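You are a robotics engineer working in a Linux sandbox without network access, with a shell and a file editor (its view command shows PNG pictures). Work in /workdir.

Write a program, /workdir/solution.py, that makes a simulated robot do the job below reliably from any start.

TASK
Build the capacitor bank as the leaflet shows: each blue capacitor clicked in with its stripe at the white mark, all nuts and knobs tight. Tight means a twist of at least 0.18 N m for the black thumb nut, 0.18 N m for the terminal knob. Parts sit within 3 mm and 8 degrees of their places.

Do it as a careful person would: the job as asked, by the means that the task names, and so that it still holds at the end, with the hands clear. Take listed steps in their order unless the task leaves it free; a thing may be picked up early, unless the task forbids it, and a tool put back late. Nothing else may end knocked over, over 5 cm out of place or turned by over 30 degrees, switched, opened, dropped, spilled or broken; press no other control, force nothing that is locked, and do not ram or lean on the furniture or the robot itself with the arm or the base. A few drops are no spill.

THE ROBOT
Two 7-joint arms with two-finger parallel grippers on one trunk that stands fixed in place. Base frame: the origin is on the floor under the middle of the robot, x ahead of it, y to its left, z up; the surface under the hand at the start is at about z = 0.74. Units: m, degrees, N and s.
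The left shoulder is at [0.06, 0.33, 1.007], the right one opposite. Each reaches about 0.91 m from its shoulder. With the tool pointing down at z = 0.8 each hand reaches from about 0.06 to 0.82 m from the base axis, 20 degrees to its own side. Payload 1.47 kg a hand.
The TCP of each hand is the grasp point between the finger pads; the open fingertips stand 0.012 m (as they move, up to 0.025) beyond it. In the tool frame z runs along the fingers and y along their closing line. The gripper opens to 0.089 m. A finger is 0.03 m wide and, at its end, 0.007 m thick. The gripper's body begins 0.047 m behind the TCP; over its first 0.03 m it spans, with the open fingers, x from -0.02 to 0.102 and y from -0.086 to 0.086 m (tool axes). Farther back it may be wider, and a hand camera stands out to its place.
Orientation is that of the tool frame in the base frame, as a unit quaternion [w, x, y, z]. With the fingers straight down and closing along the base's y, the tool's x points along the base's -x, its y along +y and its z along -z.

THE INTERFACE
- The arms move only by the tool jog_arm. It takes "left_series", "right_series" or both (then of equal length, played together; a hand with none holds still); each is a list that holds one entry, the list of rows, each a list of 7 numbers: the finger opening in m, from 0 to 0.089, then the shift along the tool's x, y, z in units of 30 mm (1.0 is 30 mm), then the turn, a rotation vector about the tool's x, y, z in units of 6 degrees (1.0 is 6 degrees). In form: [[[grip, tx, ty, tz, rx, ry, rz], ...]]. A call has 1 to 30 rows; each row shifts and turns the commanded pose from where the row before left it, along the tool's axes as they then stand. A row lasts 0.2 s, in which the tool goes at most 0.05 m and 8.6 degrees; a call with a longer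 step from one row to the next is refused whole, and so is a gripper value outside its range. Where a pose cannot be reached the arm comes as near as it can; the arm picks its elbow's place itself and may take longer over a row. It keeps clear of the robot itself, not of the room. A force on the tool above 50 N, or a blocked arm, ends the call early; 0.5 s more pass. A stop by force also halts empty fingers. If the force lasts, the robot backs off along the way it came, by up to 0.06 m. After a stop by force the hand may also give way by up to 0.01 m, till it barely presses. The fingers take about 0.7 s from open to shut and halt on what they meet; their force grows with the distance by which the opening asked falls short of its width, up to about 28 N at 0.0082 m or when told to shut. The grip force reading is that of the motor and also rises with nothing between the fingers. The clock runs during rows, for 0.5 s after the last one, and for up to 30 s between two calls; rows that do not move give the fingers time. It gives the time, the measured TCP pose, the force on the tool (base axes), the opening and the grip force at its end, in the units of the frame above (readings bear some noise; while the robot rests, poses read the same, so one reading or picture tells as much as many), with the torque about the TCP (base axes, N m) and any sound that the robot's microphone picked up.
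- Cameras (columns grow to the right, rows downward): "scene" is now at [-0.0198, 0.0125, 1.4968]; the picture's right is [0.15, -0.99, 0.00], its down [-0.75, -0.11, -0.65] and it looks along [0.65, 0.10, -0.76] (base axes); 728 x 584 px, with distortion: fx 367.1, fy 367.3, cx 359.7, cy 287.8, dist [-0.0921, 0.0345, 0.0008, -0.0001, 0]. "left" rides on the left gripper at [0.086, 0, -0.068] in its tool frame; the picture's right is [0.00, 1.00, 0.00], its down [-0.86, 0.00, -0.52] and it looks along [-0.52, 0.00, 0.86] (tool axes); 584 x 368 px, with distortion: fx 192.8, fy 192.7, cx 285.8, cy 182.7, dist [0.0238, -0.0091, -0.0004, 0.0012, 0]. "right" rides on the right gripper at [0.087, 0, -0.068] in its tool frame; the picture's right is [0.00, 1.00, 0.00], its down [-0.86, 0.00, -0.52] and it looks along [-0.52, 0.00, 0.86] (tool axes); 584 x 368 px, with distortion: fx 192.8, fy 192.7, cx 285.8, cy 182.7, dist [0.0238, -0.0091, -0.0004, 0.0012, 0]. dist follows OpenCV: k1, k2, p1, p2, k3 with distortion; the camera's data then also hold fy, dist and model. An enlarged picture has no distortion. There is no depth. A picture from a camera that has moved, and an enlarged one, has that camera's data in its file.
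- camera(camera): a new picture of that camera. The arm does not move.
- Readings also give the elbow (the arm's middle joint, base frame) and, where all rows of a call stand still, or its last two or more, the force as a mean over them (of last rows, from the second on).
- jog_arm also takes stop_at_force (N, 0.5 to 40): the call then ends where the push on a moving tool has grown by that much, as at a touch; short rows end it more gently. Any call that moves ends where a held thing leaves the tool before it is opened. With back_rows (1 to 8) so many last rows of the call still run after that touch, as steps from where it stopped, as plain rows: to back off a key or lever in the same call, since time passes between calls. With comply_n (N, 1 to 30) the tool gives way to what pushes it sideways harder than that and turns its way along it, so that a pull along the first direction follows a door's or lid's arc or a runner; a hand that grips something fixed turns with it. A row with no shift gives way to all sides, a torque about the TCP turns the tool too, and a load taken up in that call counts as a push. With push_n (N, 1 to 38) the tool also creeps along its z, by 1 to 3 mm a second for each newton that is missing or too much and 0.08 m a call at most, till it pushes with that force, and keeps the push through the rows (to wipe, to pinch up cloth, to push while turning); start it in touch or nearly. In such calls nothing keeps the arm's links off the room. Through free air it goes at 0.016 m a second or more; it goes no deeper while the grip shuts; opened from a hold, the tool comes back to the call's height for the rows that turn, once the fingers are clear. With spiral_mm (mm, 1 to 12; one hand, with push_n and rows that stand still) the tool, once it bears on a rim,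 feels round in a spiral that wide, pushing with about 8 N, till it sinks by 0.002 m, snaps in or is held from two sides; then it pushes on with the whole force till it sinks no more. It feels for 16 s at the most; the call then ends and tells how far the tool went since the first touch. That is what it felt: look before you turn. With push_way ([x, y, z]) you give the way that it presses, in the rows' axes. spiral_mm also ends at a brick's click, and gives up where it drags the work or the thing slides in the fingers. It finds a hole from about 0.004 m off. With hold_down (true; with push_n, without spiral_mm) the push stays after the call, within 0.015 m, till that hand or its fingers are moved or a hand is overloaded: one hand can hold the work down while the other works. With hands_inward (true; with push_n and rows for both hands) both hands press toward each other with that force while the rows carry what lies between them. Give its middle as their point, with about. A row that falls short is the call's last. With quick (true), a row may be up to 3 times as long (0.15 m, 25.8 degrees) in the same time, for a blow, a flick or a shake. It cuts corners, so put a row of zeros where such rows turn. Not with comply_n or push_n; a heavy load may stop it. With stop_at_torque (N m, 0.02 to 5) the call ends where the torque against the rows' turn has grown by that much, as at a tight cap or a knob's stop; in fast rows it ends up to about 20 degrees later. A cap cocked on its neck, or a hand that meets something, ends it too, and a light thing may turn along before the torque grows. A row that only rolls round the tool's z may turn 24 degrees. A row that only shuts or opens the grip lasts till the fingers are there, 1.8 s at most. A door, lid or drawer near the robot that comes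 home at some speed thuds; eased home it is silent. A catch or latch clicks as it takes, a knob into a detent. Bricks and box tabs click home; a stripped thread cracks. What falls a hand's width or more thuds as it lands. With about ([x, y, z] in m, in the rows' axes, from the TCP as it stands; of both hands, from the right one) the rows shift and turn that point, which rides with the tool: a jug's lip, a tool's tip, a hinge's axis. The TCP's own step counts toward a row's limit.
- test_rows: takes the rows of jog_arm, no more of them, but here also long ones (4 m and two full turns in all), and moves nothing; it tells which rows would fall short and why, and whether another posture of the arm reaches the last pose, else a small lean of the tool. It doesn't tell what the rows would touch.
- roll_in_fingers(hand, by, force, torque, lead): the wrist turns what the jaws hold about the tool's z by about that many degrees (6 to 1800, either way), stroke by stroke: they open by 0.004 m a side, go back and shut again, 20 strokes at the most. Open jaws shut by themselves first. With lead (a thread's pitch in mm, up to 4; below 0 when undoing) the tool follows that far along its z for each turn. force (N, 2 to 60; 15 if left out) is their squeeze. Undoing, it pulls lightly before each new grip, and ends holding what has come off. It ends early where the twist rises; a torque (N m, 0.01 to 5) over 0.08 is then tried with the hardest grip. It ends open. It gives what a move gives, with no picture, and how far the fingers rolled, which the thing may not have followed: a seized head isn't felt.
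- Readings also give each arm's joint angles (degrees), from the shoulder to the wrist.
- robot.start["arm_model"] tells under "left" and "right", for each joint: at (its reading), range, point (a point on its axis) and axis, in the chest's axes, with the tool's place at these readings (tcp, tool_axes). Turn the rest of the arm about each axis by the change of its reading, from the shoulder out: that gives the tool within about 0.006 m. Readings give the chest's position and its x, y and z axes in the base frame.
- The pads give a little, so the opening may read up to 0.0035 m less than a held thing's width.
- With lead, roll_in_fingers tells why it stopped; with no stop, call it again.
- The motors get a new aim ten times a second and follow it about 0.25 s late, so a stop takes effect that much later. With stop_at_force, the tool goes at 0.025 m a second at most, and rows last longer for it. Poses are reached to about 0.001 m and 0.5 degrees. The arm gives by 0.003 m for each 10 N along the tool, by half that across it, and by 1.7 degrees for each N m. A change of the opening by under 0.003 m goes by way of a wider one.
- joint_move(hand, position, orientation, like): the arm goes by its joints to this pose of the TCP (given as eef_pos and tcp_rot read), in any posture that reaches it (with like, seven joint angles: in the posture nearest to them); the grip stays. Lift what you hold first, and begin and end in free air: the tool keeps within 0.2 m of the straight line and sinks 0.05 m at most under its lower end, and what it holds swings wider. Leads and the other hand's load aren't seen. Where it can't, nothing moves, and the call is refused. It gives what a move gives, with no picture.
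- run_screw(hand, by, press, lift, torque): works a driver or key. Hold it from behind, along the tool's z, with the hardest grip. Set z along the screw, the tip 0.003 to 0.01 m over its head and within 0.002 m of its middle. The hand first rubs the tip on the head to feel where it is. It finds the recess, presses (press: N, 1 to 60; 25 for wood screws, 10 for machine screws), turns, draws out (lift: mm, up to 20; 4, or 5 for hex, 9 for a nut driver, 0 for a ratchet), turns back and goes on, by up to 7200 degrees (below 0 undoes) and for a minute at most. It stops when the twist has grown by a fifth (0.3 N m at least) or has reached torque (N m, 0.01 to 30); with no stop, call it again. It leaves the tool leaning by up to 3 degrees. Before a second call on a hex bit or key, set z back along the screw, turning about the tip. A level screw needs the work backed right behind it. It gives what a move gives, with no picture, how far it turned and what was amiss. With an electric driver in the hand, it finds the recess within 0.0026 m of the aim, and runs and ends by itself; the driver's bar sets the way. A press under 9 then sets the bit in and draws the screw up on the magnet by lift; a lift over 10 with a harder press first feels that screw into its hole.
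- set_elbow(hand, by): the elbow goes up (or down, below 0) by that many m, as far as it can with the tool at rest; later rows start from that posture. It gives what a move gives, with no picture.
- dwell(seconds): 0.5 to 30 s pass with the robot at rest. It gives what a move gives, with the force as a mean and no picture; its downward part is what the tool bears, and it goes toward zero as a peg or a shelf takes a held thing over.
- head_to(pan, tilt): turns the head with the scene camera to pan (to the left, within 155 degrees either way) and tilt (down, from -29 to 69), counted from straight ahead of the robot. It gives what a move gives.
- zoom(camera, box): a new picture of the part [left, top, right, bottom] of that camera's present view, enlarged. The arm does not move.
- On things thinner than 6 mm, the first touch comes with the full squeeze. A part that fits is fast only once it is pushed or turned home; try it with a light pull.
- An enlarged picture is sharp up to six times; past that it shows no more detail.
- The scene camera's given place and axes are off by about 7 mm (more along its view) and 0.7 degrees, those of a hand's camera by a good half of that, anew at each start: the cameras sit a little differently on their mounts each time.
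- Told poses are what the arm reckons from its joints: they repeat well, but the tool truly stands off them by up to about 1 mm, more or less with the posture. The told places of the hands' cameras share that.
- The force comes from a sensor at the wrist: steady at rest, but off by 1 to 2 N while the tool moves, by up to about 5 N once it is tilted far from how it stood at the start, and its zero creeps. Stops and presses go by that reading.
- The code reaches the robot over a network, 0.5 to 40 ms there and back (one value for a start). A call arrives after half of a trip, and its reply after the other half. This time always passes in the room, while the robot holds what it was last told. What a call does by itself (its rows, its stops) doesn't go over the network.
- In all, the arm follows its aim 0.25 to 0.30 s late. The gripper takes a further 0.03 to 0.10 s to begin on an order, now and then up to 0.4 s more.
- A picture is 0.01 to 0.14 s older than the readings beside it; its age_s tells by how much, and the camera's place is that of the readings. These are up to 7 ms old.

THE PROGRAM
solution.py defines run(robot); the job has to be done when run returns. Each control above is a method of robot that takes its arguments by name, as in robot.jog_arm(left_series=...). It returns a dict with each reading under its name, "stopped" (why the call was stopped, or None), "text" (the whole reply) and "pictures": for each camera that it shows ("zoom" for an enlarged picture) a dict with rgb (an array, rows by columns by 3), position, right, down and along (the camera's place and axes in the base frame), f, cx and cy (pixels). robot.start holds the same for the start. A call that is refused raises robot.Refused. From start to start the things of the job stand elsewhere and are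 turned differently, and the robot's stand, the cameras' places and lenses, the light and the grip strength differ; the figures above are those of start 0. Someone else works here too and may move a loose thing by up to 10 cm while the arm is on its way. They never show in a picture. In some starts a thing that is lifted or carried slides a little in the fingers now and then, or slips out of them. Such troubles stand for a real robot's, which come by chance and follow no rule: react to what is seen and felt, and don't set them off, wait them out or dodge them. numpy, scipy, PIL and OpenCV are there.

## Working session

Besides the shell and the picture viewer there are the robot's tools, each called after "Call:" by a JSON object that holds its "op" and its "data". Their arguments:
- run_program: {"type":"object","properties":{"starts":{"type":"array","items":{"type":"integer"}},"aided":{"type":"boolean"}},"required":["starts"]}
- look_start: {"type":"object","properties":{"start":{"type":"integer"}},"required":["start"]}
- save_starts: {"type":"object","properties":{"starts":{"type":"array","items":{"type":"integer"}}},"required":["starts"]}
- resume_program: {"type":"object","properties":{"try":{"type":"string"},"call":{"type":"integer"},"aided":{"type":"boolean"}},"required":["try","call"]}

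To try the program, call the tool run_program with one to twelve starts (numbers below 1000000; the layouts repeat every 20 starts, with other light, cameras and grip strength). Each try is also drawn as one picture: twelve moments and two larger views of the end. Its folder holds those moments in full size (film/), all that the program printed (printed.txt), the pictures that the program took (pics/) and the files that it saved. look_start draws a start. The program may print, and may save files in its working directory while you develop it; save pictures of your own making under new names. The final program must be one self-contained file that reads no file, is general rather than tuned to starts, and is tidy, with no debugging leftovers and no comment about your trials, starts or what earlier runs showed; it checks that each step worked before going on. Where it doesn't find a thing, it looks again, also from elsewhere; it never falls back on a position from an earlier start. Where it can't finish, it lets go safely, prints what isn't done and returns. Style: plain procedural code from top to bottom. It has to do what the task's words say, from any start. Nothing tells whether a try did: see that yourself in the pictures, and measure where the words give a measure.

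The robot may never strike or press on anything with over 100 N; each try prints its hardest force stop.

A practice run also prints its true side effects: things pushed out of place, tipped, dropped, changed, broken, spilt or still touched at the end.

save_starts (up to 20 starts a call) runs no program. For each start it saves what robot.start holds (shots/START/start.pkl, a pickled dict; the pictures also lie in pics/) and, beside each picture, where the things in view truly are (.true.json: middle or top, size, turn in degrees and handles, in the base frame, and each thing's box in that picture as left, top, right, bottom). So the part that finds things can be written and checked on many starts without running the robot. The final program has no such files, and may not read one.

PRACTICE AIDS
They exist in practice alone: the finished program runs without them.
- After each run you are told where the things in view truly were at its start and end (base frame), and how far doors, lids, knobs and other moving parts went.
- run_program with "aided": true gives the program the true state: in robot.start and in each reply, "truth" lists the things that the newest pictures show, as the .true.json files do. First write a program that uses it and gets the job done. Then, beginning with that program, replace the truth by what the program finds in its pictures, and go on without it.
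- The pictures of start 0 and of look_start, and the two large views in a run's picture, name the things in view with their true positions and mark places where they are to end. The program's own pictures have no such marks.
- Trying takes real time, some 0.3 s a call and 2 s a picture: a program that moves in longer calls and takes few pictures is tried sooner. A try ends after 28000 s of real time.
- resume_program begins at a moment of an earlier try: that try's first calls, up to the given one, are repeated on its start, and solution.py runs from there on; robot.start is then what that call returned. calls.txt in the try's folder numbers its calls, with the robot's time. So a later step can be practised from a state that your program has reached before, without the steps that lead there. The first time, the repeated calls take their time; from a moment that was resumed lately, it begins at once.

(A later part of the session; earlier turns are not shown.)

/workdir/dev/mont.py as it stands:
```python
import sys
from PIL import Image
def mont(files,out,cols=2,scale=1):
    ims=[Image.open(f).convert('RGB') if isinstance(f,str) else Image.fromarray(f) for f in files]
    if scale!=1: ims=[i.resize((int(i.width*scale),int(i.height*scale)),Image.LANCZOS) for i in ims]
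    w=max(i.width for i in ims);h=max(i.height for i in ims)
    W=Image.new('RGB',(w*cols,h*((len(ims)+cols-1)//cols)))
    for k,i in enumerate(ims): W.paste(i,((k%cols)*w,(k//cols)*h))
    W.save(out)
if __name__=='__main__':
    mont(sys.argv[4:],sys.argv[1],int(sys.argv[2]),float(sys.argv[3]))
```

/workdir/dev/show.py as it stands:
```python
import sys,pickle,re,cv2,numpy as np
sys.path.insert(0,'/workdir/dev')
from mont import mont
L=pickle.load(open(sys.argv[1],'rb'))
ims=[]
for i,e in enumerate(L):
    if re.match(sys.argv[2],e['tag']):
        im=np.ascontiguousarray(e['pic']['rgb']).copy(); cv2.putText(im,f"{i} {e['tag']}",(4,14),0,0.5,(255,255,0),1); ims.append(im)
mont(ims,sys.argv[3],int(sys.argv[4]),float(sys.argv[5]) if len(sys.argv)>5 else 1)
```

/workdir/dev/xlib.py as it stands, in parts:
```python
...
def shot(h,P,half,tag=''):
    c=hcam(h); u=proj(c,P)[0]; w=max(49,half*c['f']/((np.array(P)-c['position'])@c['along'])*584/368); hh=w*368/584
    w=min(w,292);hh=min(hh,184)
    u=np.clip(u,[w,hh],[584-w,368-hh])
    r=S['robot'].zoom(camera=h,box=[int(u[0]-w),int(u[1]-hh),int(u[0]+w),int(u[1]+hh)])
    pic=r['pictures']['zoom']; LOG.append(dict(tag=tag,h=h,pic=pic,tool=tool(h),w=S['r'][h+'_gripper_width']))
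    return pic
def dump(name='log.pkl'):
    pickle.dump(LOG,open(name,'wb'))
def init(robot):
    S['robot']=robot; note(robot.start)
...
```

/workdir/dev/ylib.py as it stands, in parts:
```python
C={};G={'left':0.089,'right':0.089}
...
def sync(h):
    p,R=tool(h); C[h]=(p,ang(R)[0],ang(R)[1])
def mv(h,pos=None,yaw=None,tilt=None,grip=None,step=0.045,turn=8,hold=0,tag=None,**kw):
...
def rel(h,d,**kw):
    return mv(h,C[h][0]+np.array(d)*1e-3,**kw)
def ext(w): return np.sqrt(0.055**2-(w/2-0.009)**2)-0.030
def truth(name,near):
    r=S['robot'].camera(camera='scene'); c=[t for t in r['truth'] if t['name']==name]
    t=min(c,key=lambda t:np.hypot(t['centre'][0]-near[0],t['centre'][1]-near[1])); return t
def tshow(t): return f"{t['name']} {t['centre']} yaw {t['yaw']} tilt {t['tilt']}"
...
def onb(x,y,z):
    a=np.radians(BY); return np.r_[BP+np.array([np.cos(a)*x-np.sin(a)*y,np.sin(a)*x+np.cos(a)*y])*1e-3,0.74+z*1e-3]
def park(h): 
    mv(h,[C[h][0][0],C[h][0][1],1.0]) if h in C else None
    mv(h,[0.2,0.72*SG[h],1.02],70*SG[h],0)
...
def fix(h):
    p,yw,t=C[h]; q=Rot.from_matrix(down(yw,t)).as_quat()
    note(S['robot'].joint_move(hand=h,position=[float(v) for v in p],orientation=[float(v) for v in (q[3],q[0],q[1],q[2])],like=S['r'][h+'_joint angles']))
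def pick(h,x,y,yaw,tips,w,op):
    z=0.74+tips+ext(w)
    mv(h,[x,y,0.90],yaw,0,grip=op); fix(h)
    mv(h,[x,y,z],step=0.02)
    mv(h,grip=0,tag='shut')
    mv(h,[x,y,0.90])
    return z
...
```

Call:
{"op": "run_program", "data": {"starts": [10,1,7,11,15,18,30,21], "aided": true}}

```text
start 10: the program ran to its end; ended at 250 s after 174 calls; force stops 0; side effects: none; picture: runs/016_start10/film.png
truly, at the start (base frame, m): link board middle [0.521, 0.07, 0.781], turned -87.0 degrees; hold-down strap middle [0.337, 0.063, 0.745], turned -91.0 degrees; sleeved bus bar middle [0.685, 0.464, 0.757], turned -19.0 degrees; sleeved bus bar middle [0.612, -0.229, 0.757], turned 78.0 degrees; snubber capacitor middle [0.393, -0.274, 0.757], turned 151.0 degrees; link capacitor middle [0.618, 0.242, 0.765], turned -81.0 degrees; link capacitor middle [0.728, 0.277, 0.765], turned 158.0 degrees; link capacitor middle [0.633, 0.381, 0.765], turned 82.0 degrees; link capacitor middle [0.371, 0.26, 0.765], turned -166.0 degrees; link capacitor middle [0.556, 0.288, 0.765], turned -26.0 degrees; link capacitor middle [0.414, 0.428, 0.765], turned -106.0 degrees; black thumb nut middle [0.419, -0.107, 0.748], turned -123.0 degrees; terminal knob middle [0.553, -0.273, 0.751], turned 35.0 degrees; black thumb nut middle [0.559, -0.147, 0.748], turned 61.0 degrees; terminal knob middle [0.445, -0.413, 0.751], turned -2.0 degrees
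truly, at the end (base frame, m): link board middle [0.521, 0.07, 0.781], turned -87.0 degrees; hold-down strap middle [0.337, 0.063, 0.745], turned -91.0 degrees; sleeved bus bar middle [0.685, 0.464, 0.757], turned -19.0 degrees; sleeved bus bar middle [0.612, -0.229, 0.757], turned 78.0 degrees; snubber capacitor middle [0.393, -0.274, 0.757], turned 151.0 degrees; link capacitor middle [0.618, 0.242, 0.765], turned -81.0 degrees; link capacitor middle [0.728, 0.277, 0.765], turned 158.0 degrees; link capacitor middle [0.633, 0.381, 0.765], turned 82.0 degrees; link capacitor middle [0.371, 0.26, 0.765], turned -166.0 degrees; link capacitor middle [0.556, 0.288, 0.765], turned -26.0 degrees; link capacitor middle [0.417, 0.428, 0.765], turned -101.0 degrees; black thumb nut middle [0.419, -0.107, 0.748], turned -123.0 degrees; terminal knob middle [0.553, -0.273, 0.751], turned 35.0 degrees; black thumb nut middle [0.559, -0.147, 0.748], turned 61.0 degrees; terminal knob middle [0.445, -0.413, 0.751], turned -2.0 degrees; bay fan middle [0.41, -1.03, 0.78], turned -87.0 degrees
0 lower t 28.1 [ 6.1  5.6 27.3  1.5 20. ] w 0.0 
2 carry t 56.3 [ 0.3 -0.9  2.7  3.   1. ] w 0.0344 
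6 carry t 125.1 [ 0.2 -1.2  4.1  1.7  0. ] w 0.0344 
11 cap now link capacitor [0.418, 0.428, 0.765] yaw -102.0 tilt 0 was [0.414 0.428 0.765]
13 lift t 240.0 [-0.1  0.6  1.9  1.   0. ] w 0.0344 
13 carry t 242.2 [-0.  -1.9  0.9 -0.5  0. ] w 0.0344 
13 back t 244.4 [-0.2  1.7 -0.8  0.5  0. ] w 0.0344 
done 13

start 1: the program ran to its end; ended at 260 s after 174 calls; force stops 0; side effects: none; picture: runs/016_start1/film.png
truly, at the start (base frame, m): link board middle [0.533, -0.055, 0.781], turned -96.0 degrees; hold-down strap middle [0.351, -0.132, 0.745], turned -94.0 degrees; sleeved bus bar middle [0.39, 0.205, 0.757], turned -166.0 degrees; sleeved bus bar middle [0.347, -0.358, 0.757], turned 115.0 degrees; snubber capacitor middle [0.505, -0.305, 0.757], turned -73.0 degrees; link capacitor middle [0.557, 0.109, 0.765], turned -71.0 degrees; link capacitor middle [0.582, 0.245, 0.765], turned 176.0 degrees; link capacitor middle [0.732, 0.344, 0.765], turned 60.0 degrees; link capacitor middle [0.364, 0.14, 0.765], turned -5.0 degrees; link capacitor middle [0.488, 0.186, 0.765], turned 137.0 degrees; link capacitor middle [0.415, 0.347, 0.765], turned 154.0 degrees; black thumb nut middle [0.613, -0.26, 0.748], turned -163.0 degrees; terminal knob middle [0.772, -0.317, 0.751], turned -161.0 degrees; black thumb nut middle [0.669, -0.372, 0.748], turned 48.0 degrees; terminal knob middle [0.439, -0.345, 0.751], turned -69.0 degrees; leaflet middle [0.824, -0.033, 0.873], turned -92.0 degrees
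truly, at the end (base frame, m): link board middle [0.533, -0.055, 0.781], turned -96.0 degrees; hold-down strap middle [0.351, -0.132, 0.745], turned -94.0 degrees; sleeved bus bar middle [0.39, 0.205, 0.757], turned -166.0 degrees; sleeved bus bar middle [0.347, -0.358, 0.757], turned 115.0 degrees; snubber capacitor middle [0.505, -0.305, 0.757], turned -73.0 degrees; link capacitor middle [0.557, 0.109, 0.765], turned -71.0 degrees; link capacitor middle [0.582, 0.245, 0.765], turned 176.0 degrees; link capacitor middle [0.736, 0.344, 0.765], turned 58.0 degrees; link capacitor middle [0.364, 0.14, 0.765], turned -5.0 degrees; link capacitor middle [0.488, 0.186, 0.765], turned 137.0 degrees; link capacitor middle [0.415, 0.347, 0.765], turned 154.0 degrees; black thumb nut middle [0.613, -0.26, 0.748], turned -163.0 degrees; terminal knob middle [0.772, -0.317, 0.751], turned -161.0 degrees; black thumb nut middle [0.669, -0.372, 0.748], turned 48.0 degrees; terminal knob middle [0.439, -0.345, 0.751], turned -69.0 degrees; leaflet middle [0.824, -0.033, 0.873], turned -92.0 degrees
12 cap now link capacitor [0.736, 0.344, 0.765] yaw 59.0 tilt 0 was [0.732 0.344 0.765]
done 13

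start 7: the program ran to its end; ended at 256 s after 172 calls; force stops 0; side effects: none; picture: runs/016_start7/film.png
truly, at the start (base frame, m): link board middle [0.589, 0.055, 0.781], turned -92.0 degrees; hold-down strap middle [0.412, 0.121, 0.745], turned -75.0 degrees; sleeved bus bar middle [0.437, 0.35, 0.757], turned 119.0 degrees; sleeved bus bar middle [0.421, -0.355, 0.757], turned 65.0 degrees; snubber capacitor middle [0.492, -0.153, 0.757], turned 70.0 degrees; link capacitor middle [0.635, 0.237, 0.765], turned -20.0 degrees; link capacitor middle [0.757, 0.358, 0.765], turned 56.0 degrees; link capacitor middle [0.665, 0.363, 0.765], turned 116.0 degrees; link capacitor middle [0.474, 0.267, 0.765], turned -113.0 degrees; link capacitor middle [0.587, 0.321, 0.765], turned -88.0 degrees; link capacitor middle [0.639, 0.453, 0.765], turned -77.0 degrees; black thumb nut middle [0.582, -0.096, 0.748], turned -8.0 degrees; terminal knob middle [0.77, -0.299, 0.751], turned -43.0 degrees; black thumb nut middle [0.582, -0.142, 0.748], turned -2.0 degrees; terminal knob middle [0.589, -0.222, 0.751], turned 17.0 degrees
truly, at the end (base frame, m): link board middle [0.589, 0.055, 0.781], turned -92.0 degrees; hold-down strap middle [0.412, 0.121, 0.745], turned -75.0 degrees; sleeved bus bar middle [0.437, 0.35, 0.757], turned 119.0 degrees; sleeved bus bar middle [0.421, -0.355, 0.757], turned 65.0 degrees; snubber capacitor middle [0.492, -0.153, 0.757], turned 70.0 degrees; link capacitor middle [0.555, 0.398, 0.765], turned -60.0 degrees; link capacitor middle [0.757, 0.358, 0.765], turned 56.0 degrees; link capacitor middle [0.665, 0.363, 0.765], turned 116.0 degrees; link capacitor middle [0.474, 0.267, 0.765], turned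 -113.0 degrees; link capacitor middle [0.591, 0.321, 0.765], turned -77.0 degrees; link capacitor middle [0.639, 0.453, 0.765], turned -77.0 degrees; black thumb nut middle [0.582, -0.096, 0.748], turned -8.0 degrees; terminal knob middle [0.77, -0.299, 0.751], turned -43.0 degrees; black thumb nut middle [0.582, -0.142, 0.748], turned -2.0 degrees; terminal knob middle [0.589, -0.222, 0.751], turned 17.0 degrees; leaflet middle [0.867, -0.008, 0.873], turned -91.0 degrees
1 back t 47.1 [-27.3 -22.   84.5 -50.5   0. ] w 0.0 stopped in row 8 (left hand): the held thing left the tool; the commanded pose is now the measured one
   landed link capacitor [0.587, 0.321, 0.765] yaw -88.0 tilt 0 
10 lower t 200.3 [-0.1 -0.7 25.3 12.   0. ] w 0.0 stopped in row 3 (left hand): the held thing left the tool; the commanded pose is now the measured one
13 cap now link capacitor [0.591, 0.321, 0.765] yaw -78.0 tilt 0 was [0.587 0.321 0.765]
done 13

start 11: the program ran to its end; ended at 256 s after 173 calls; force stops 0; side effects: none; picture: runs/016_start11/film.png
truly, at the start (base frame, m): link board middle [0.564, -0.004, 0.781], turned -93.0 degrees; hold-down strap middle [0.397, 0.071, 0.745], turned -97.0 degrees; sleeved bus bar middle [0.49, 0.2, 0.757], turned 63.0 degrees; sleeved bus bar middle [0.396, -0.277, 0.757], turned -4.0 degrees; snubber capacitor middle [0.536, -0.223, 0.757], turned 164.0 degrees; link capacitor middle [0.643, 0.176, 0.765], turned -95.0 degrees; link capacitor middle [0.616, 0.246, 0.765], turned 113.0 degrees; link capacitor middle [0.644, 0.326, 0.765], turned 95.0 degrees; link capacitor middle [0.583, 0.176, 0.765], turned -13.0 degrees; link capacitor middle [0.494, 0.353, 0.765], turned 61.0 degrees; link capacitor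 middle [0.571, 0.381, 0.765], turned -88.0 degrees; black thumb nut middle [0.698, -0.225, 0.748], turned 31.0 degrees; terminal knob middle [0.599, -0.317, 0.751], turned -16.0 degrees; black thumb nut middle [0.643, -0.233, 0.748], turned 177.0 degrees; terminal knob middle [0.512, -0.309, 0.751], turned -129.0 degrees; leaflet middle [0.821, 0.067, 0.873], turned -99.0 degrees
truly, at the end (base frame, m): link board middle [0.564, -0.004, 0.781], turned -93.0 degrees; hold-down strap middle [0.397, 0.071, 0.745], turned -97.0 degrees; sleeved bus bar middle [0.49, 0.2, 0.757], turned 63.0 degrees; sleeved bus bar middle [0.396, -0.277, 0.757], turned -4.0 degrees; snubber capacitor middle [0.536, -0.223, 0.757], turned 164.0 degrees; link capacitor middle [0.643, 0.176, 0.765], turned -95.0 degrees; link capacitor middle [0.616, 0.246, 0.765], turned 113.0 degrees; link capacitor middle [0.647, 0.326, 0.765], turned 96.0 degrees; link capacitor middle [0.583, 0.176, 0.765], turned -13.0 degrees; link capacitor middle [0.494, 0.353, 0.765], turned 61.0 degrees; link capacitor middle [0.571, 0.381, 0.765], turned -88.0 degrees; black thumb nut middle [0.698, -0.225, 0.748], turned 31.0 degrees; terminal knob middle [0.599, -0.317, 0.751], turned -16.0 degrees; black thumb nut middle [0.643, -0.233, 0.748], turned 177.0 degrees; terminal knob middle [0.512, -0.309, 0.751], turned -129.0 degrees; leaflet middle [0.821, 0.067, 0.873], turned -99.0 degrees
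0 back t 28.7 [-0.2 -1.6 -0.   0.4  0. ] w 0.0348 
done 13

start 15: the program ran to its end; ended at 256 s after 169 calls; force stops 0; side effects: none; picture: runs/016_start15/film.png
truly, at the start (base frame, m): link board middle [0.583, 0.055, 0.781], turned -90.0 degrees; hold-down strap middle [0.412, -0.033, 0.745], turned -101.0 degrees; sleeved bus bar middle [0.449, 0.362, 0.757], turned -103.0 degrees; sleeved bus bar middle [0.477, -0.23, 0.757], turned -8.0 degrees; snubber capacitor middle [0.541, -0.137, 0.757], turned -70.0 degrees; link capacitor middle [0.673, 0.272, 0.765], turned -101.0 degrees; link capacitor middle [0.627, 0.366, 0.765], turned 148.0 degrees; link capacitor middle [0.693, 0.517, 0.765], turned -32.0 degrees; link capacitor middle [0.462, 0.237, 0.765], turned -93.0 degrees; link capacitor middle [0.525, 0.313, 0.765], turned -39.0 degrees; link capacitor middle [0.591, 0.281, 0.765], turned -158.0 degrees; black thumb nut middle [0.733, -0.129, 0.748], turned 135.0 degrees; terminal knob middle [0.631, -0.285, 0.751], turned -57.0 degrees; black thumb nut middle [0.755, -0.222, 0.748], turned -43.0 degrees; terminal knob middle [0.61, -0.231, 0.751], turned 158.0 degrees
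truly, at the end (base frame, m): link board middle [0.583, 0.055, 0.781], turned -90.0 degrees; hold-down strap middle [0.412, -0.033, 0.745], turned -101.0 degrees; sleeved bus bar middle [0.449, 0.362, 0.757], turned -103.0 degrees; sleeved bus bar middle [0.477, -0.23, 0.757], turned -8.0 degrees; snubber capacitor middle [0.541, -0.137, 0.757], turned -70.0 degrees; link capacitor middle [0.673, 0.272, 0.765], turned -101.0 degrees; link capacitor middle [0.627, 0.366, 0.765], turned 148.0 degrees; link capacitor middle [0.697, 0.529, 0.765], turned -35.0 degrees; link capacitor middle [0.462, 0.237, 0.765], turned -93.0 degrees; link capacitor middle [0.525, 0.313, 0.765], turned -39.0 degrees; link capacitor middle [0.591, 0.281, 0.765], turned -158.0 degrees; black thumb nut middle [0.733, -0.129, 0.748], turned 135.0 degrees; terminal knob middle [0.631, -0.285, 0.751], turned -57.0 degrees; black thumb nut middle [0.755, -0.222, 0.748], turned -43.0 degrees; terminal knob middle [0.61, -0.231, 0.751], turned 158.0 degrees
8 lift t 165.2 [  0.3 -11.   85.3  -2.    0. ] w 0.0 
   landed link capacitor [0.697, 0.528, 0.765] yaw -35.0 tilt 0 
done 13

start 18: the program ran to its end; ended at 249 s after 172 calls; force stops 0; side effects: none; picture: runs/016_start18/film.png
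truly, at the start (base frame, m): link board middle [0.634, 0.05, 0.781], turned -90.0 degrees; hold-down strap middle [0.482, 0.013, 0.745], turned -84.0 degrees; sleeved bus bar middle [0.826, 0.374, 0.757], turned -110.0 degrees; sleeved bus bar middle [0.633, -0.154, 0.757], turned -94.0 degrees; snubber capacitor middle [0.485, -0.23, 0.757], turned 84.0 degrees; link capacitor middle [0.673, 0.239, 0.765], turned -51.0 degrees; link capacitor middle [0.725, 0.308, 0.765], turned 161.0 degrees; link capacitor middle [0.515, 0.496, 0.765], turned 9.0 degrees; link capacitor middle [0.495, 0.22, 0.765], turned 25.0 degrees; link capacitor middle [0.609, 0.288, 0.765], turned -66.0 degrees; link capacitor middle [0.526, 0.375, 0.765], turned 90.0 degrees; black thumb nut middle [0.707, -0.122, 0.748], turned -64.0 degrees; terminal knob middle [0.759, -0.323, 0.751], turned 146.0 degrees; black thumb nut middle [0.697, -0.299, 0.748], turned -172.0 degrees; terminal knob middle [0.685, -0.355, 0.751], turned 112.0 degrees
truly, at the end (base frame, m): link board middle [0.634, 0.05, 0.781], turned -90.0 degrees; hold-down strap middle [0.482, 0.013, 0.745], turned -84.0 degrees; sleeved bus bar middle [0.826, 0.374, 0.757], turned -110.0 degrees; sleeved bus bar middle [0.633, -0.154, 0.757], turned -94.0 degrees; snubber capacitor middle [0.485, -0.23, 0.757], turned 84.0 degrees; link capacitor middle [0.673, 0.239, 0.765], turned -51.0 degrees; link capacitor middle [0.725, 0.308, 0.765], turned 161.0 degrees; link capacitor middle [0.515, 0.496, 0.765], turned 9.0 degrees; link capacitor middle [0.497, 0.22, 0.765], turned 25.0 degrees; link capacitor middle [0.609, 0.288, 0.765], turned -66.0 degrees; link capacitor middle [0.526, 0.375, 0.765], turned 90.0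 degrees; black thumb nut middle [0.707, -0.122, 0.748], turned -64.0 degrees; terminal knob middle [0.759, -0.323, 0.751], turned 146.0 degrees; black thumb nut middle [0.697, -0.299, 0.748], turned -172.0 degrees; terminal knob middle [0.685, -0.355, 0.751], turned 112.0 degrees
done 13

start 30: the program ran to its end; ended at 249 s after 161 calls; force stops 0; side effects: none; picture: runs/016_start30/film.png
truly, at the start (base frame, m): link board middle [0.521, 0.07, 0.781], turned -87.0 degrees; hold-down strap middle [0.337, 0.063, 0.745], turned -91.0 degrees; sleeved bus bar middle [0.685, 0.464, 0.757], turned -19.0 degrees; sleeved bus bar middle [0.612, -0.229, 0.757], turned 78.0 degrees; snubber capacitor middle [0.393, -0.274, 0.757], turned 151.0 degrees; link capacitor middle [0.618, 0.242, 0.765], turned -81.0 degrees; link capacitor middle [0.728, 0.277, 0.765], turned 158.0 degrees; link capacitor middle [0.633, 0.381, 0.765], turned 82.0 degrees; link capacitor middle [0.371, 0.26, 0.765], turned -166.0 degrees; link capacitor middle [0.556, 0.288, 0.765], turned -26.0 degrees; link capacitor middle [0.414, 0.428, 0.765], turned -106.0 degrees; black thumb nut middle [0.419, -0.107, 0.748], turned -123.0 degrees; terminal knob middle [0.553, -0.273, 0.751], turned 35.0 degrees; black thumb nut middle [0.559, -0.147, 0.748], turned 61.0 degrees; terminal knob middle [0.445, -0.413, 0.751], turned -2.0 degrees; leaflet middle [0.814, -0.016, 0.873], turned -107.0 degrees
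truly, at the end (base frame, m): link board middle [0.521, 0.07, 0.781], turned -87.0 degrees; hold-down strap middle [0.337, 0.063, 0.745], turned -91.0 degrees; sleeved bus bar middle [0.685, 0.464, 0.757], turned -19.0 degrees; sleeved bus bar middle [0.612, -0.229, 0.757], turned 78.0 degrees; snubber capacitor middle [0.393, -0.274, 0.757], turned 151.0 degrees; link capacitor middle [0.618, 0.242, 0.765], turned -81.0 degrees; link capacitor middle [0.71, 0.317, 0.765], turned 157.0 degrees; link capacitor middle [0.633, 0.381, 0.765], turned 82.0 degrees; link capacitor middle [0.4, 0.334, 0.765], turned -174.0 degrees; link capacitor middle [0.556, 0.288, 0.765], turned -26.0 degrees; link capacitor middle [0.411, 0.394, 0.758], turned 174.0 degrees; black thumb nut middle [0.419, -0.107, 0.748], turned -123.0 degrees; terminal knob middle [0.553, -0.273, 0.751], turned 35.0 degrees; black thumb nut middle [0.559, -0.147, 0.748], turned 61.0 degrees; terminal knob middle [0.445, -0.413, 0.751], turned -2.0 degrees; leaflet middle [0.814, -0.016, 0.873], turned -107.0 degrees
2 lift t 54.5 [ -3.5  33.8  90.9 280.   90. ] w 0.0 stopped in row 2 (left hand): the held thing left the tool; the commanded pose is now the measured one
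   landed link capacitor [0.411, 0.394, 0.758] yaw 174.0 tilt 90 
3 cap now link capacitor [0.411, 0.394, 0.758] yaw 174.0 tilt 90 was [0.411 0.394 0.758]
3 lift t 66.7 [-1.2  0.5 84.7 -0.   0. ] w 0.0 
   landed link capacitor [0.446, 0.241, 0.765] yaw -149.0 tilt 0 
4 carry t 80.1 [-0.4  0.4  1.8  1.5  0. ] w 0.0346 
5 carry t 99.0 [ 68.5 -31.6  92.2  19.5  90. ] w 0.0 stopped in row 8 (left hand): the held thing left the tool; the commanded pose is now the measured one
   landed link capacitor [0.411, 0.394, 0.758] yaw 174.0 tilt 90 
6 cap now link capacitor [0.411, 0.394, 0.758] yaw 174.0 tilt 90 was [0.411 0.394 0.758]
6 carry t 117.2 [-0.8 -0.2  0.6  6.7  0. ] w 0.035 
8 back t 154.9 [-0.3 -0.5  5.   2.9  0. ] w 0.0346 
9 back t 172.3 [-20.3 -41.3  85.4 -10.9   0. ] w 0.0 stopped in row 8 (left hand): the held thing left the tool; the commanded pose is now the measured one
   landed link capacitor [0.709, 0.317, 0.765] yaw 157.0 tilt 0 
done 13

start 21: the program ran to its end; ended at 271 s after 174 calls; force stops 0; side effects: none; picture: runs/016_start21/film.png
truly, at the start (base frame, m): link board middle [0.533, -0.055, 0.781], turned -96.0 degrees; hold-down strap middle [0.351, -0.132, 0.745], turned -94.0 degrees; sleeved bus bar middle [0.39, 0.205, 0.757], turned -166.0 degrees; sleeved bus bar middle [0.347, -0.358, 0.757], turned 115.0 degrees; snubber capacitor middle [0.505, -0.305, 0.757], turned -73.0 degrees; link capacitor middle [0.557, 0.109, 0.765], turned -71.0 degrees; link capacitor middle [0.582, 0.245, 0.765], turned 176.0 degrees; link capacitor middle [0.732, 0.344, 0.765], turned 60.0 degrees; link capacitor middle [0.364, 0.14, 0.765], turned -5.0 degrees; link capacitor middle [0.488, 0.186, 0.765], turned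 137.0 degrees; link capacitor middle [0.415, 0.347, 0.765], turned 154.0 degrees; black thumb nut middle [0.613, -0.26, 0.748], turned -163.0 degrees; terminal knob middle [0.772, -0.317, 0.751], turned -161.0 degrees; black thumb nut middle [0.669, -0.372, 0.748], turned 48.0 degrees; terminal knob middle [0.439, -0.345, 0.751], turned -69.0 degrees
truly, at the end (base frame, m): link board middle [0.533, -0.055, 0.781], turned -96.0 degrees; hold-down strap middle [0.351, -0.132, 0.745], turned -94.0 degrees; sleeved bus bar middle [0.39, 0.205, 0.757], turned -166.0 degrees; sleeved bus bar middle [0.347, -0.358, 0.757], turned 115.0 degrees; snubber capacitor middle [0.505, -0.305, 0.757], turned -73.0 degrees; link capacitor middle [0.557, 0.109, 0.765], turned -71.0 degrees; link capacitor middle [0.582, 0.245, 0.765], turned 176.0 degrees; link capacitor middle [0.738, 0.346, 0.765], turned 58.0 degrees; link capacitor middle [0.364, 0.14, 0.765], turned -5.0 degrees; link capacitor middle [0.488, 0.186, 0.765], turned 137.0 degrees; link capacitor middle [0.415, 0.347, 0.765], turned 154.0 degrees; black thumb nut middle [0.613, -0.26, 0.748], turned -163.0 degrees; terminal knob middle [0.772, -0.317, 0.751], turned -161.0 degrees; black thumb nut middle [0.669, -0.372, 0.748], turned 48.0 degrees; terminal knob middle [0.439, -0.345, 0.751], turned -69.0 degrees; leaflet middle [0.824, -0.033, 0.873], turned -92.0 degrees
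8 cap now link capacitor [0.736, 0.345, 0.765] yaw 59.0 tilt 0 was [0.732 0.344 0.765]
done 13
```

```bash
cd /workdir; cat > dev/e11.py <<'E'
def run(robot):
    global BP,BY
    init(robot); h='left'
    park('right')
    BP=np.array([0.533,-0.055]); BY=-96
    # drag by the centre cup
    P=onb(0,-6,0); z=0.74+0.016+ext(0.047)
    mv(h,[P[0],P[1],0.88],BY,0,grip=0.058); fix(h)
    r=robot.test_rows(left_series=[[[0.05,0,0,0,0,10,0],[0.05,0,0,0,0,-15,0],[0.05,0,20,0,0,0,0]]]); print({k:v for k,v in r.items() if k not in('truth',)})
    mv(h,[P[0],P[1],z+0.015],step=0.02); shot(h,onb(0,-4,20),0.05,'cup'); rel(h,[0,0,-15],step=0.004,stop_at_force=4,tag='cupdown')
    mv(h,grip=0,tag='cupshut'); shot(h,onb(0,-4,20),0.05,'cup')
    rel(h,[-20,30,0],step=0.008,tag='drag1'); rel(h,[0,30,0],yaw=BY+6,step=0.008,tag='drag2')
    mv(h,grip=0.056); rel(h,[0,0,100]); fix(h); robot.camera(camera=h)
    b=[t for t in rel(h,[0,0,0])['truth'] if t['name']=='link board'][0]; print(tshow(b)); BP=np.array(b['centre'][:2]); BY=b['yaw']
    for (x,y,cy),cup,err in (((0.582,0.245,176),(0,58),25),((0.732,0.344,60),(0,-4),180),((0.415,0.347,154),(-52,-4),0)):
        pyaw=BY; gy=(cy-err+180)%360-180
        if abs(gy)>110: gy+=180; pyaw+=180
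        z=pick(h,x,y,gy,0.012,0.035,0.055)
        P=onb(*cup,0)
        mv(h,[P[0],P[1],0.89],pyaw); fix(h)
        mv(h,[P[0],P[1],z+0.03],step=0.02)
        rel(h,[0,0,-22],step=0.004,stop_at_force=14,tag=f'push{err}')
        rel(h,[0,0,-3],hold=2,tag='more'); shot(h,onb(*cup,40),0.06,'in')
        mv(h,grip=0.042); sync(h); rel(h,[0,0,3]); mv(h,grip=0)
        mv(h,yaw=C[h][1]+6,turn=1.5,hold=2,tag='twist'); mv(h,yaw=C[h][1]-6,turn=1.5,hold=2,tag='untwist')
        rel(h,[0,0,4],step=0.002,hold=2,tag='pull4'); rel(h,[0,0,4],step=0.002,hold=2,tag='pull8'); shot(h,onb(*cup,40),0.06,'pulled')
        rel(h,[0,0,-8],step=0.002,hold=1,tag='back')
        mv(h,grip=0.042)
        mv(h,[P[0],P[1],0.89])
    park(h); h='right'
    b=truth('link board',BP); print(tshow(b)); BP=np.array(b['centre'][:2]); BY=b['yaw']
    z=pick(h,0.439,-0.345,0,0.002,0.026,0.05)
    P=onb(43,-67,0)
    mv(h,[P[0],P[1],0.88],BY); fix(h)
    mv(h,[P[0],P[1],z+0.054],step=0.02); rel(h,[0,0,-12],step=0.003,stop_at_force=5,tag='knob on'); mv(h,hold=3,tag='rest')
    mv(h,grip=0.04,hold=5); shot(h,onb(43,-67,55),0.03,'released'); print(tshow(truth('terminal knob',P)))
    rel(h,[0,0,10]); mv(h,grip=0,tag='regrip'); rel(h,[0,0,6],step=0.002,hold=2,tag='pull'); shot(h,onb(43,-67,55),0.03,'pulled'); print(tshow(truth('terminal knob',P)))
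    rel(h,[0,0,-8],step=0.003,stop_at_force=4,tag='again')
    mv(h,yaw=C[h][1]-200,turn=8,tag='turned'); rel(h,[0,0,6],step=0.002,hold=2,tag='pull'); print(tshow(truth('terminal knob',P))); rel(h,[0,0,-6],step=0.002)
    mv(h,grip=0.04); rel(h,[0,0,80]); fix(h)
    # drops
    for name,(x,y,yw),w,tips,spot,tl in (('black thumb nut',(0.613,-0.26,0),0.026,0.003,(0.5,-0.45),0),('black thumb nut',(0.669,-0.372,0),0.026,0.003,(0.6,-0.45),-70),('snubber capacitor',(0.505,-0.305,-73),0.026,0.01,(0.42,-0.22),0),('sleeved bus bar',(0.347-0.0111,-0.358+0.0238,-65),0.021,0.002,(0.52,-0.32),0)):
        pick(h,x,y,yw,tips,w,0.05); mv(h,[*spot,0.86],0,tl); mv(h,grip=0.06,hold=5); mv(h,[*spot,0.88],0,0); t=truth(name,spot); print(t)
        shot(h,t['centre'],0.04,'drop')
    park(h)
    for t in robot.camera(camera='scene')['truth']:
        if 'link' in t['name']: print(tshow(t))
    dump()
E
cat dev/xlib.py dev/ylib.py dev/e11.py > solution.py
```

```text
(no output)
```

Call:
{"op": "run_program", "data": {"starts": [1], "aided": true}}

```text
start 1: the program ran to its end; ended at 214 s after 157 calls; force stops 0; side effects: none; picture: runs/017_start1/film.png
truly, at the start (base frame, m): link board middle [0.533, -0.055, 0.781], turned -96.0 degrees; hold-down strap middle [0.351, -0.132, 0.745], turned -94.0 degrees; sleeved bus bar middle [0.39, 0.205, 0.757], turned -166.0 degrees; sleeved bus bar middle [0.347, -0.358, 0.757], turned 115.0 degrees; snubber capacitor middle [0.505, -0.305, 0.757], turned -73.0 degrees; link capacitor middle [0.557, 0.109, 0.765], turned -71.0 degrees; link capacitor middle [0.582, 0.245, 0.765], turned 176.0 degrees; link capacitor middle [0.732, 0.344, 0.765], turned 60.0 degrees; link capacitor middle [0.364,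 0.14, 0.765], turned -5.0 degrees; link capacitor middle [0.488, 0.186, 0.765], turned 137.0 degrees; link capacitor middle [0.415, 0.347, 0.765], turned 154.0 degrees; black thumb nut middle [0.613, -0.26, 0.748], turned -163.0 degrees; terminal knob middle [0.772, -0.317, 0.751], turned -161.0 degrees; black thumb nut middle [0.669, -0.372, 0.748], turned 48.0 degrees; terminal knob middle [0.439, -0.345, 0.751], turned -69.0 degrees; leaflet middle [0.824, -0.033, 0.873], turned -92.0 degrees
truly, at the end (base frame, m): link board middle [0.514, 0.004, 0.781], turned -91.0 degrees; hold-down strap middle [0.351, -0.132, 0.745], turned -94.0 degrees; sleeved bus bar middle [0.39, 0.205, 0.757], turned -166.0 degrees; sleeved bus bar middle [0.567, -0.3, 0.757], turned -167.0 degrees; snubber capacitor middle [0.421, -0.221, 0.757], turned -3.0 degrees; link capacitor middle [0.554, 0.137, 0.765], turned -89.0 degrees; link capacitor middle [0.571, 0.004, 0.779], turned -65.0 degrees; link capacitor middle [0.509, 0.004, 0.779], turned 89.0 degrees; link capacitor middle [0.364, 0.14, 0.765], turned -5.0 degrees; link capacitor middle [0.488, 0.186, 0.765], turned 137.0 degrees; link capacitor middle [0.509, 0.055, 0.78], turned -91.0 degrees; black thumb nut middle [0.538, -0.436, 0.748], turned 21.0 degrees; terminal knob middle [0.772, -0.317, 0.751], turned -161.0 degrees; black thumb nut middle [0.402, -0.259, 0.753], turned 134.0 degrees; terminal knob middle [0.445, -0.039, 0.797], turned -158.0 degrees
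ool changed by as much as was asked; the commanded pose now lies on the row's line, as far along as the tool got
rest: t=139.3 p=[445.8 -36.9  70.8] a=[-91.1   0. ] F=[0.1, 0.0, 0.4] T=[-0.02, 0.04, 0.02] w=0.0252 gf=27.7 
terminal knob [0.446, -0.038, 0.797] yaw -162.0 tilt 0
regrip: t=143.2 p=[446.1 -36.8  81.2] a=[-91.1   0. ] F=[0.0, 0.2, -0.3] T=[-0.02, 0.08, 0.02] w=0.0255 gf=28.0 
pull: t=144.9 p=[446.3 -36.8  87. ] a=[-91.1   0. ] F=[0.3, -0.1, -0.6] T=[0.01, 0.06, 0.0] w=0.0255 gf=28.3 
terminal knob [0.446, -0.038, 0.803] yaw -162.0 tilt 0
again: t=146.4 p=[446.1 -36.8  80.9] a=[-91.1   0. ] F=[-0.1, 0.2, 0.2] T=[-0.04, 0.03, 0.0] w=0.0252 gf=28.1 stopped in row 3 (right hand): the force on the tool changed by as much as was asked; the commanded pose now lies on the row's line, as far along as the tool got
turned: t=150.9 p=[446.6 -36.4  80.8] a=[68.5  0.2] F=[1.3, 1.1, -0.9] T=[0.04, 0.08, -0.33] w=0.0252 gf=27.7 
pull: t=152.7 p=[445.9 -36.3  87.7] a=[69.  0.] F=[0.4, -0.2, -0.6] T=[0.02, 0.06, -0.01] w=0.0252 gf=27.8 
terminal knob [0.446, -0.038, 0.803] yaw -158.0 tilt 0
shut: t=163.0 p=[ 612.5 -259.8   27.4] a=[ 0.2 -0.2] F=[0.0, -0.2, 0.0] T=[0.03, -0.01, 0.0] w=0.0252 gf=27.5 
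{'name': 'black thumb nut', 'centre': [0.539, -0.435, 0.748], 'size': [0.026, 0.026, 0.016], 'yaw': 21.0, 'tilt': 180, 'foot_top_z': [0.74, 0.756]}
shut: t=174.2 p=[ 669.2 -372.3   27.8] a=[0. 0.] F=[0.1, 0.0, 0.1] T=[0.0, 0.01, 0.0] w=0.0252 gf=28.5 
{'name': 'black thumb nut', 'centre': [0.538, -0.436, 0.748], 'size': [0.026, 0.026, 0.016], 'yaw': 21.0, 'tilt': 180, 'foot_top_z': [0.74, 0.756]}
shut: t=189.8 p=[ 504.5 -304.8   34.6] a=[-73.   0.] F=[0.3, 0.1, 0.0] T=[-0.01, 0.04, 0.0] w=0.0259 gf=28.1 
{'name': 'snubber capacitor', 'centre': [0.421, -0.221, 0.757], 'size': [0.106, 0.026, 0.034], 'yaw': -3.0, 'tilt': 0, 'foot_top_z': [0.74, 0.774]}
shut: t=202.9 p=[ 335.7 -334.3   27.2] a=[-64.9  -0.2] F=[0.1, -0.1, 0.2] T=[0.01, 0.02, 0.01] w=0.0213 gf=28.2 
{'name': 'sleeved bus bar', 'centre': [0.567, -0.3, 0.757], 'size': [0.081, 0.021, 0.034], 'yaw': -167.0, 'tilt': 0, 'foot_top_z': [0.74, 0.774]}
link board [0.514, 0.004, 0.781] yaw -91.0 tilt 0
link capacitor [0.554, 0.137, 0.765] yaw -89.0 tilt 0
link capacitor [0.571, 0.004, 0.779] yaw -65.0 tilt 0
link capacitor [0.509, 0.004, 0.779] yaw 89.0 tilt 0
link capacitor [0.364, 0.14, 0.765] yaw -5.0 tilt 0
link capacitor [0.488, 0.186, 0.765] yaw 137.0 tilt 0
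link capacitor [0.509, 0.055, 0.78] yaw -91.0 tilt 0
```

```bash
cd /workdir; cut -c1-420 runs/017_start1/printed.txt | sed 's/; the commanded pose now lies.*//' | head -32;  python3 dev/show.py runs/017_start1/log.pkl '.' pics/m.png 4 0.7
```

```text
{'stopped': None, 'text': "left hand would fall short: row 3 (row 3: the arm would meet the robot's body; short by 0.074 m and 0.0 degrees; no clear posture reaches the last pose from here)", 'left hand would fall short': "row 3 (row 3: the arm would meet the robot's body; short by 0.074 m and 0.0 degrees; no clear posture reaches the last pose from here)", 'pictures': {}}
cupdown: t=14.1 p=[526.7 -54.5  39.2] a=[-95.9  -0.2] F=[-0.2, 0.3, 0.2] T=[-0.04, -0.02, 0.0] w=0.0581 gf=0.0 
cupshut: t=15.8 p=[526.5 -54.4  39.4] a=[-96.1  -0.1] F=[-3.7, 1.7, 2.7] T=[-0.01, -0.28, -0.07] w=0.0476 gf=27.7 
drag1: t=17.4 p=[507.7 -25.7  39.3] a=[-96.    0.2] F=[1.4, -1.8, 0.2] T=[-0.15, 0.14, 0.07] w=0.0476 gf=27.9 
drag2: t=18.7 p=[506.    3.5  39.3] a=[-90.6   0.4] F=[0.3, -3.7, 0.2] T=[-0.13, 0.01, -0.26] w=0.0476 gf=27.8 
link board [0.513, 0.004, 0.781] yaw -91.0 tilt 0
shut: t=29.0 p=[581.9 245.   36.2] a=[-29.  -0.] F=[-0.4, 0.3, 0.3] T=[-0.08, -0.02, 0.0] w=0.0347 gf=28.4 
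push25: t=38.1 p=[570.8   0.7  49.4] a=[88.9 -0.1] F=[-4.5, -0.5, 8.2] T=[-0.01, -0.01, 0.04] w=0.0347 gf=28.4 
more: t=39.3 p=[571.    0.6  49.3] a=[88.9 -0.2] F=[-6.8, 0.4, 13.5] T=[0.05, 0.04, 0.04] w=0.0347 gf=27.9 
twist: t=44.6 p=[571.1   1.6  48.6] a=[94.6 -0.3] F=[-2.6, -0.7, 6.9] T=[0.03, 0.05, -0.03] w=0.0347 gf=27.9 
untwist: t=46.3 p=[571.1   1.6  48.6] a=[89.2 -0.2] F=[-3.2, 0.3, 6.9] T=[0.06, 0.06, 0.04] w=0.0347 gf=27.9 
pull4: t=47.9 p=[571.    1.6  48.7] a=[89.1 -0.2] F=[-0.4, -2.2, 2.5] T=[-0.03, 0.0, 0.0] w=0.0347 gf=28.5 
pull8: t=49.4 p=[570.6   2.   51.1] a=[89.1 -0.3] F=[1.1, -3.3, -0.7] T=[-0.09, -0.04, 0.01] w=0.0347 gf=28.1 
back: t=51.2 p=[570.5   2.1  48.7] a=[89.2 -0.3] F=[-3.1, -0.9, 7.8] T=[-0.02, 0.05, 0.02] w=0.0347 gf=28.7 
shut: t=61.3 p=[731.8 344.   36. ] a=[60.   0.1] F=[-0.3, 0.1, 0.2] T=[-0.01, -0.03, 0.0] w=0.0347 gf=27.9 
push180: t=69.3 p=[509.2   3.4  49.5] a=[89.  -0.2] F=[-4.1, 0.7, 9.5] T=[0.03, 0.03, 0.03] w=0.0347 gf=27.8 
more: t=70.5 p=[509.3   3.3  49.5] a=[89.  -0.2] F=[-7.3, 2.8, 15.4] T=[0.09, 0.11, 0.03] w=0.0347 gf=27.9 
twist: t=75.9 p=[510.4   3.4  48.7] a=[94.8 -0.1] F=[-1.7, 0.1, 6.8] T=[-0.04, 0.06, 0.0] w=0.0347 gf=28.9 
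untwist: t=77.7 p=[510.4   3.   48.7] a=[89.  0.] F=[-1.0, 0.3, 6.7] T=[-0.05, 0.07, 0.01] w=0.0347 gf=27.6 
pull4: t=79.3 p=[509.7   3.5  48.9] a=[88.9 -0.1] F=[0.8, -1.0, 2.1] T=[-0.11, -0.07, 0.01] w=0.0347 gf=27.6 
pull8: t=80.8 p=[509.    3.9  50.5] a=[89. -0.] F=[1.8, -1.7, -1.3] T=[-0.08, -0.07, 0.01] w=0.0347 gf=27.8 
back: t=82.6 p=[509.2   3.7  48.8] a=[89.  -0.1] F=[-4.4, 2.1, 10.4] T=[0.02, -0.06, 0.03] w=0.0347 gf=27.9 
shut: t=93.2 p=[414.9 346.9  35.8] a=[-25.9   0.1] F=[0.2, -0.2, 0.0] T=[0.01, 0.02, 0.0] w=0.0347 gf=27.8 
push0: t=102.8 p=[510.1  54.3  49.6] a=[88.9 -0.1] F=[0.3, -2.7, 0.0] T=[-0.02, -0.12, 0.01] w=0.0347 gf=27.9 heard: snap | stopped in row 6 (left hand): the force on the tool changed by as much as was asked
more: t=103.9 p=[510.1  54.4  49.6] a=[88.9 -0.1] F=[-1.5, -2.8, 3.9] T=[-0.04, -0.08, 0.04] w=0.0347 gf=27.5 
twist: t=109.3 p=[510.3  56.1  50.6] a=[94.8 -0. ] F=[0.0, 0.5, 2.2] T=[0.05, 0.03, 0.0] w=0.0347 gf=27.8 heard: pop
untwist: t=111.1 p=[509.9  56.3  50.6] a=[89. -0.] F=[0.5, 0.0, 2.7] T=[0.03, -0.03, 0.0] w=0.0347 gf=27.5 
pull4: t=112.7 p=[509.8  56.5  54.3] a=[89. -0.] F=[0.3, -0.2, -0.6] T=[0.04, 0.02, -0.01] w=0.0347 gf=28.2 
pull8: t=114.2 p=[509.8  56.5  57.9] a=[89. -0.] F=[0.3, 0.0, -0.6] T=[0.01, 0.04, 0.0] w=0.0347 gf=27.6 
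back: t=116.0 p=[510.7  56.1  50.6] a=[89. -0.] F=[-0.6, 0.4, 2.6] T=[0.06, 0.03, 0.0] w=0.0347 gf=27.9 
link board [0.514, 0.005, 0.781] yaw -91.0 tilt 0
shut: t=129.9 p=[ 438.4 -345.    26.9] a=[ 0.  -0.2] F=[0.5, 0.5, -0.2] T=[-0.07, 0.07, 0.0] w=0.0252 gf=27.7 
```

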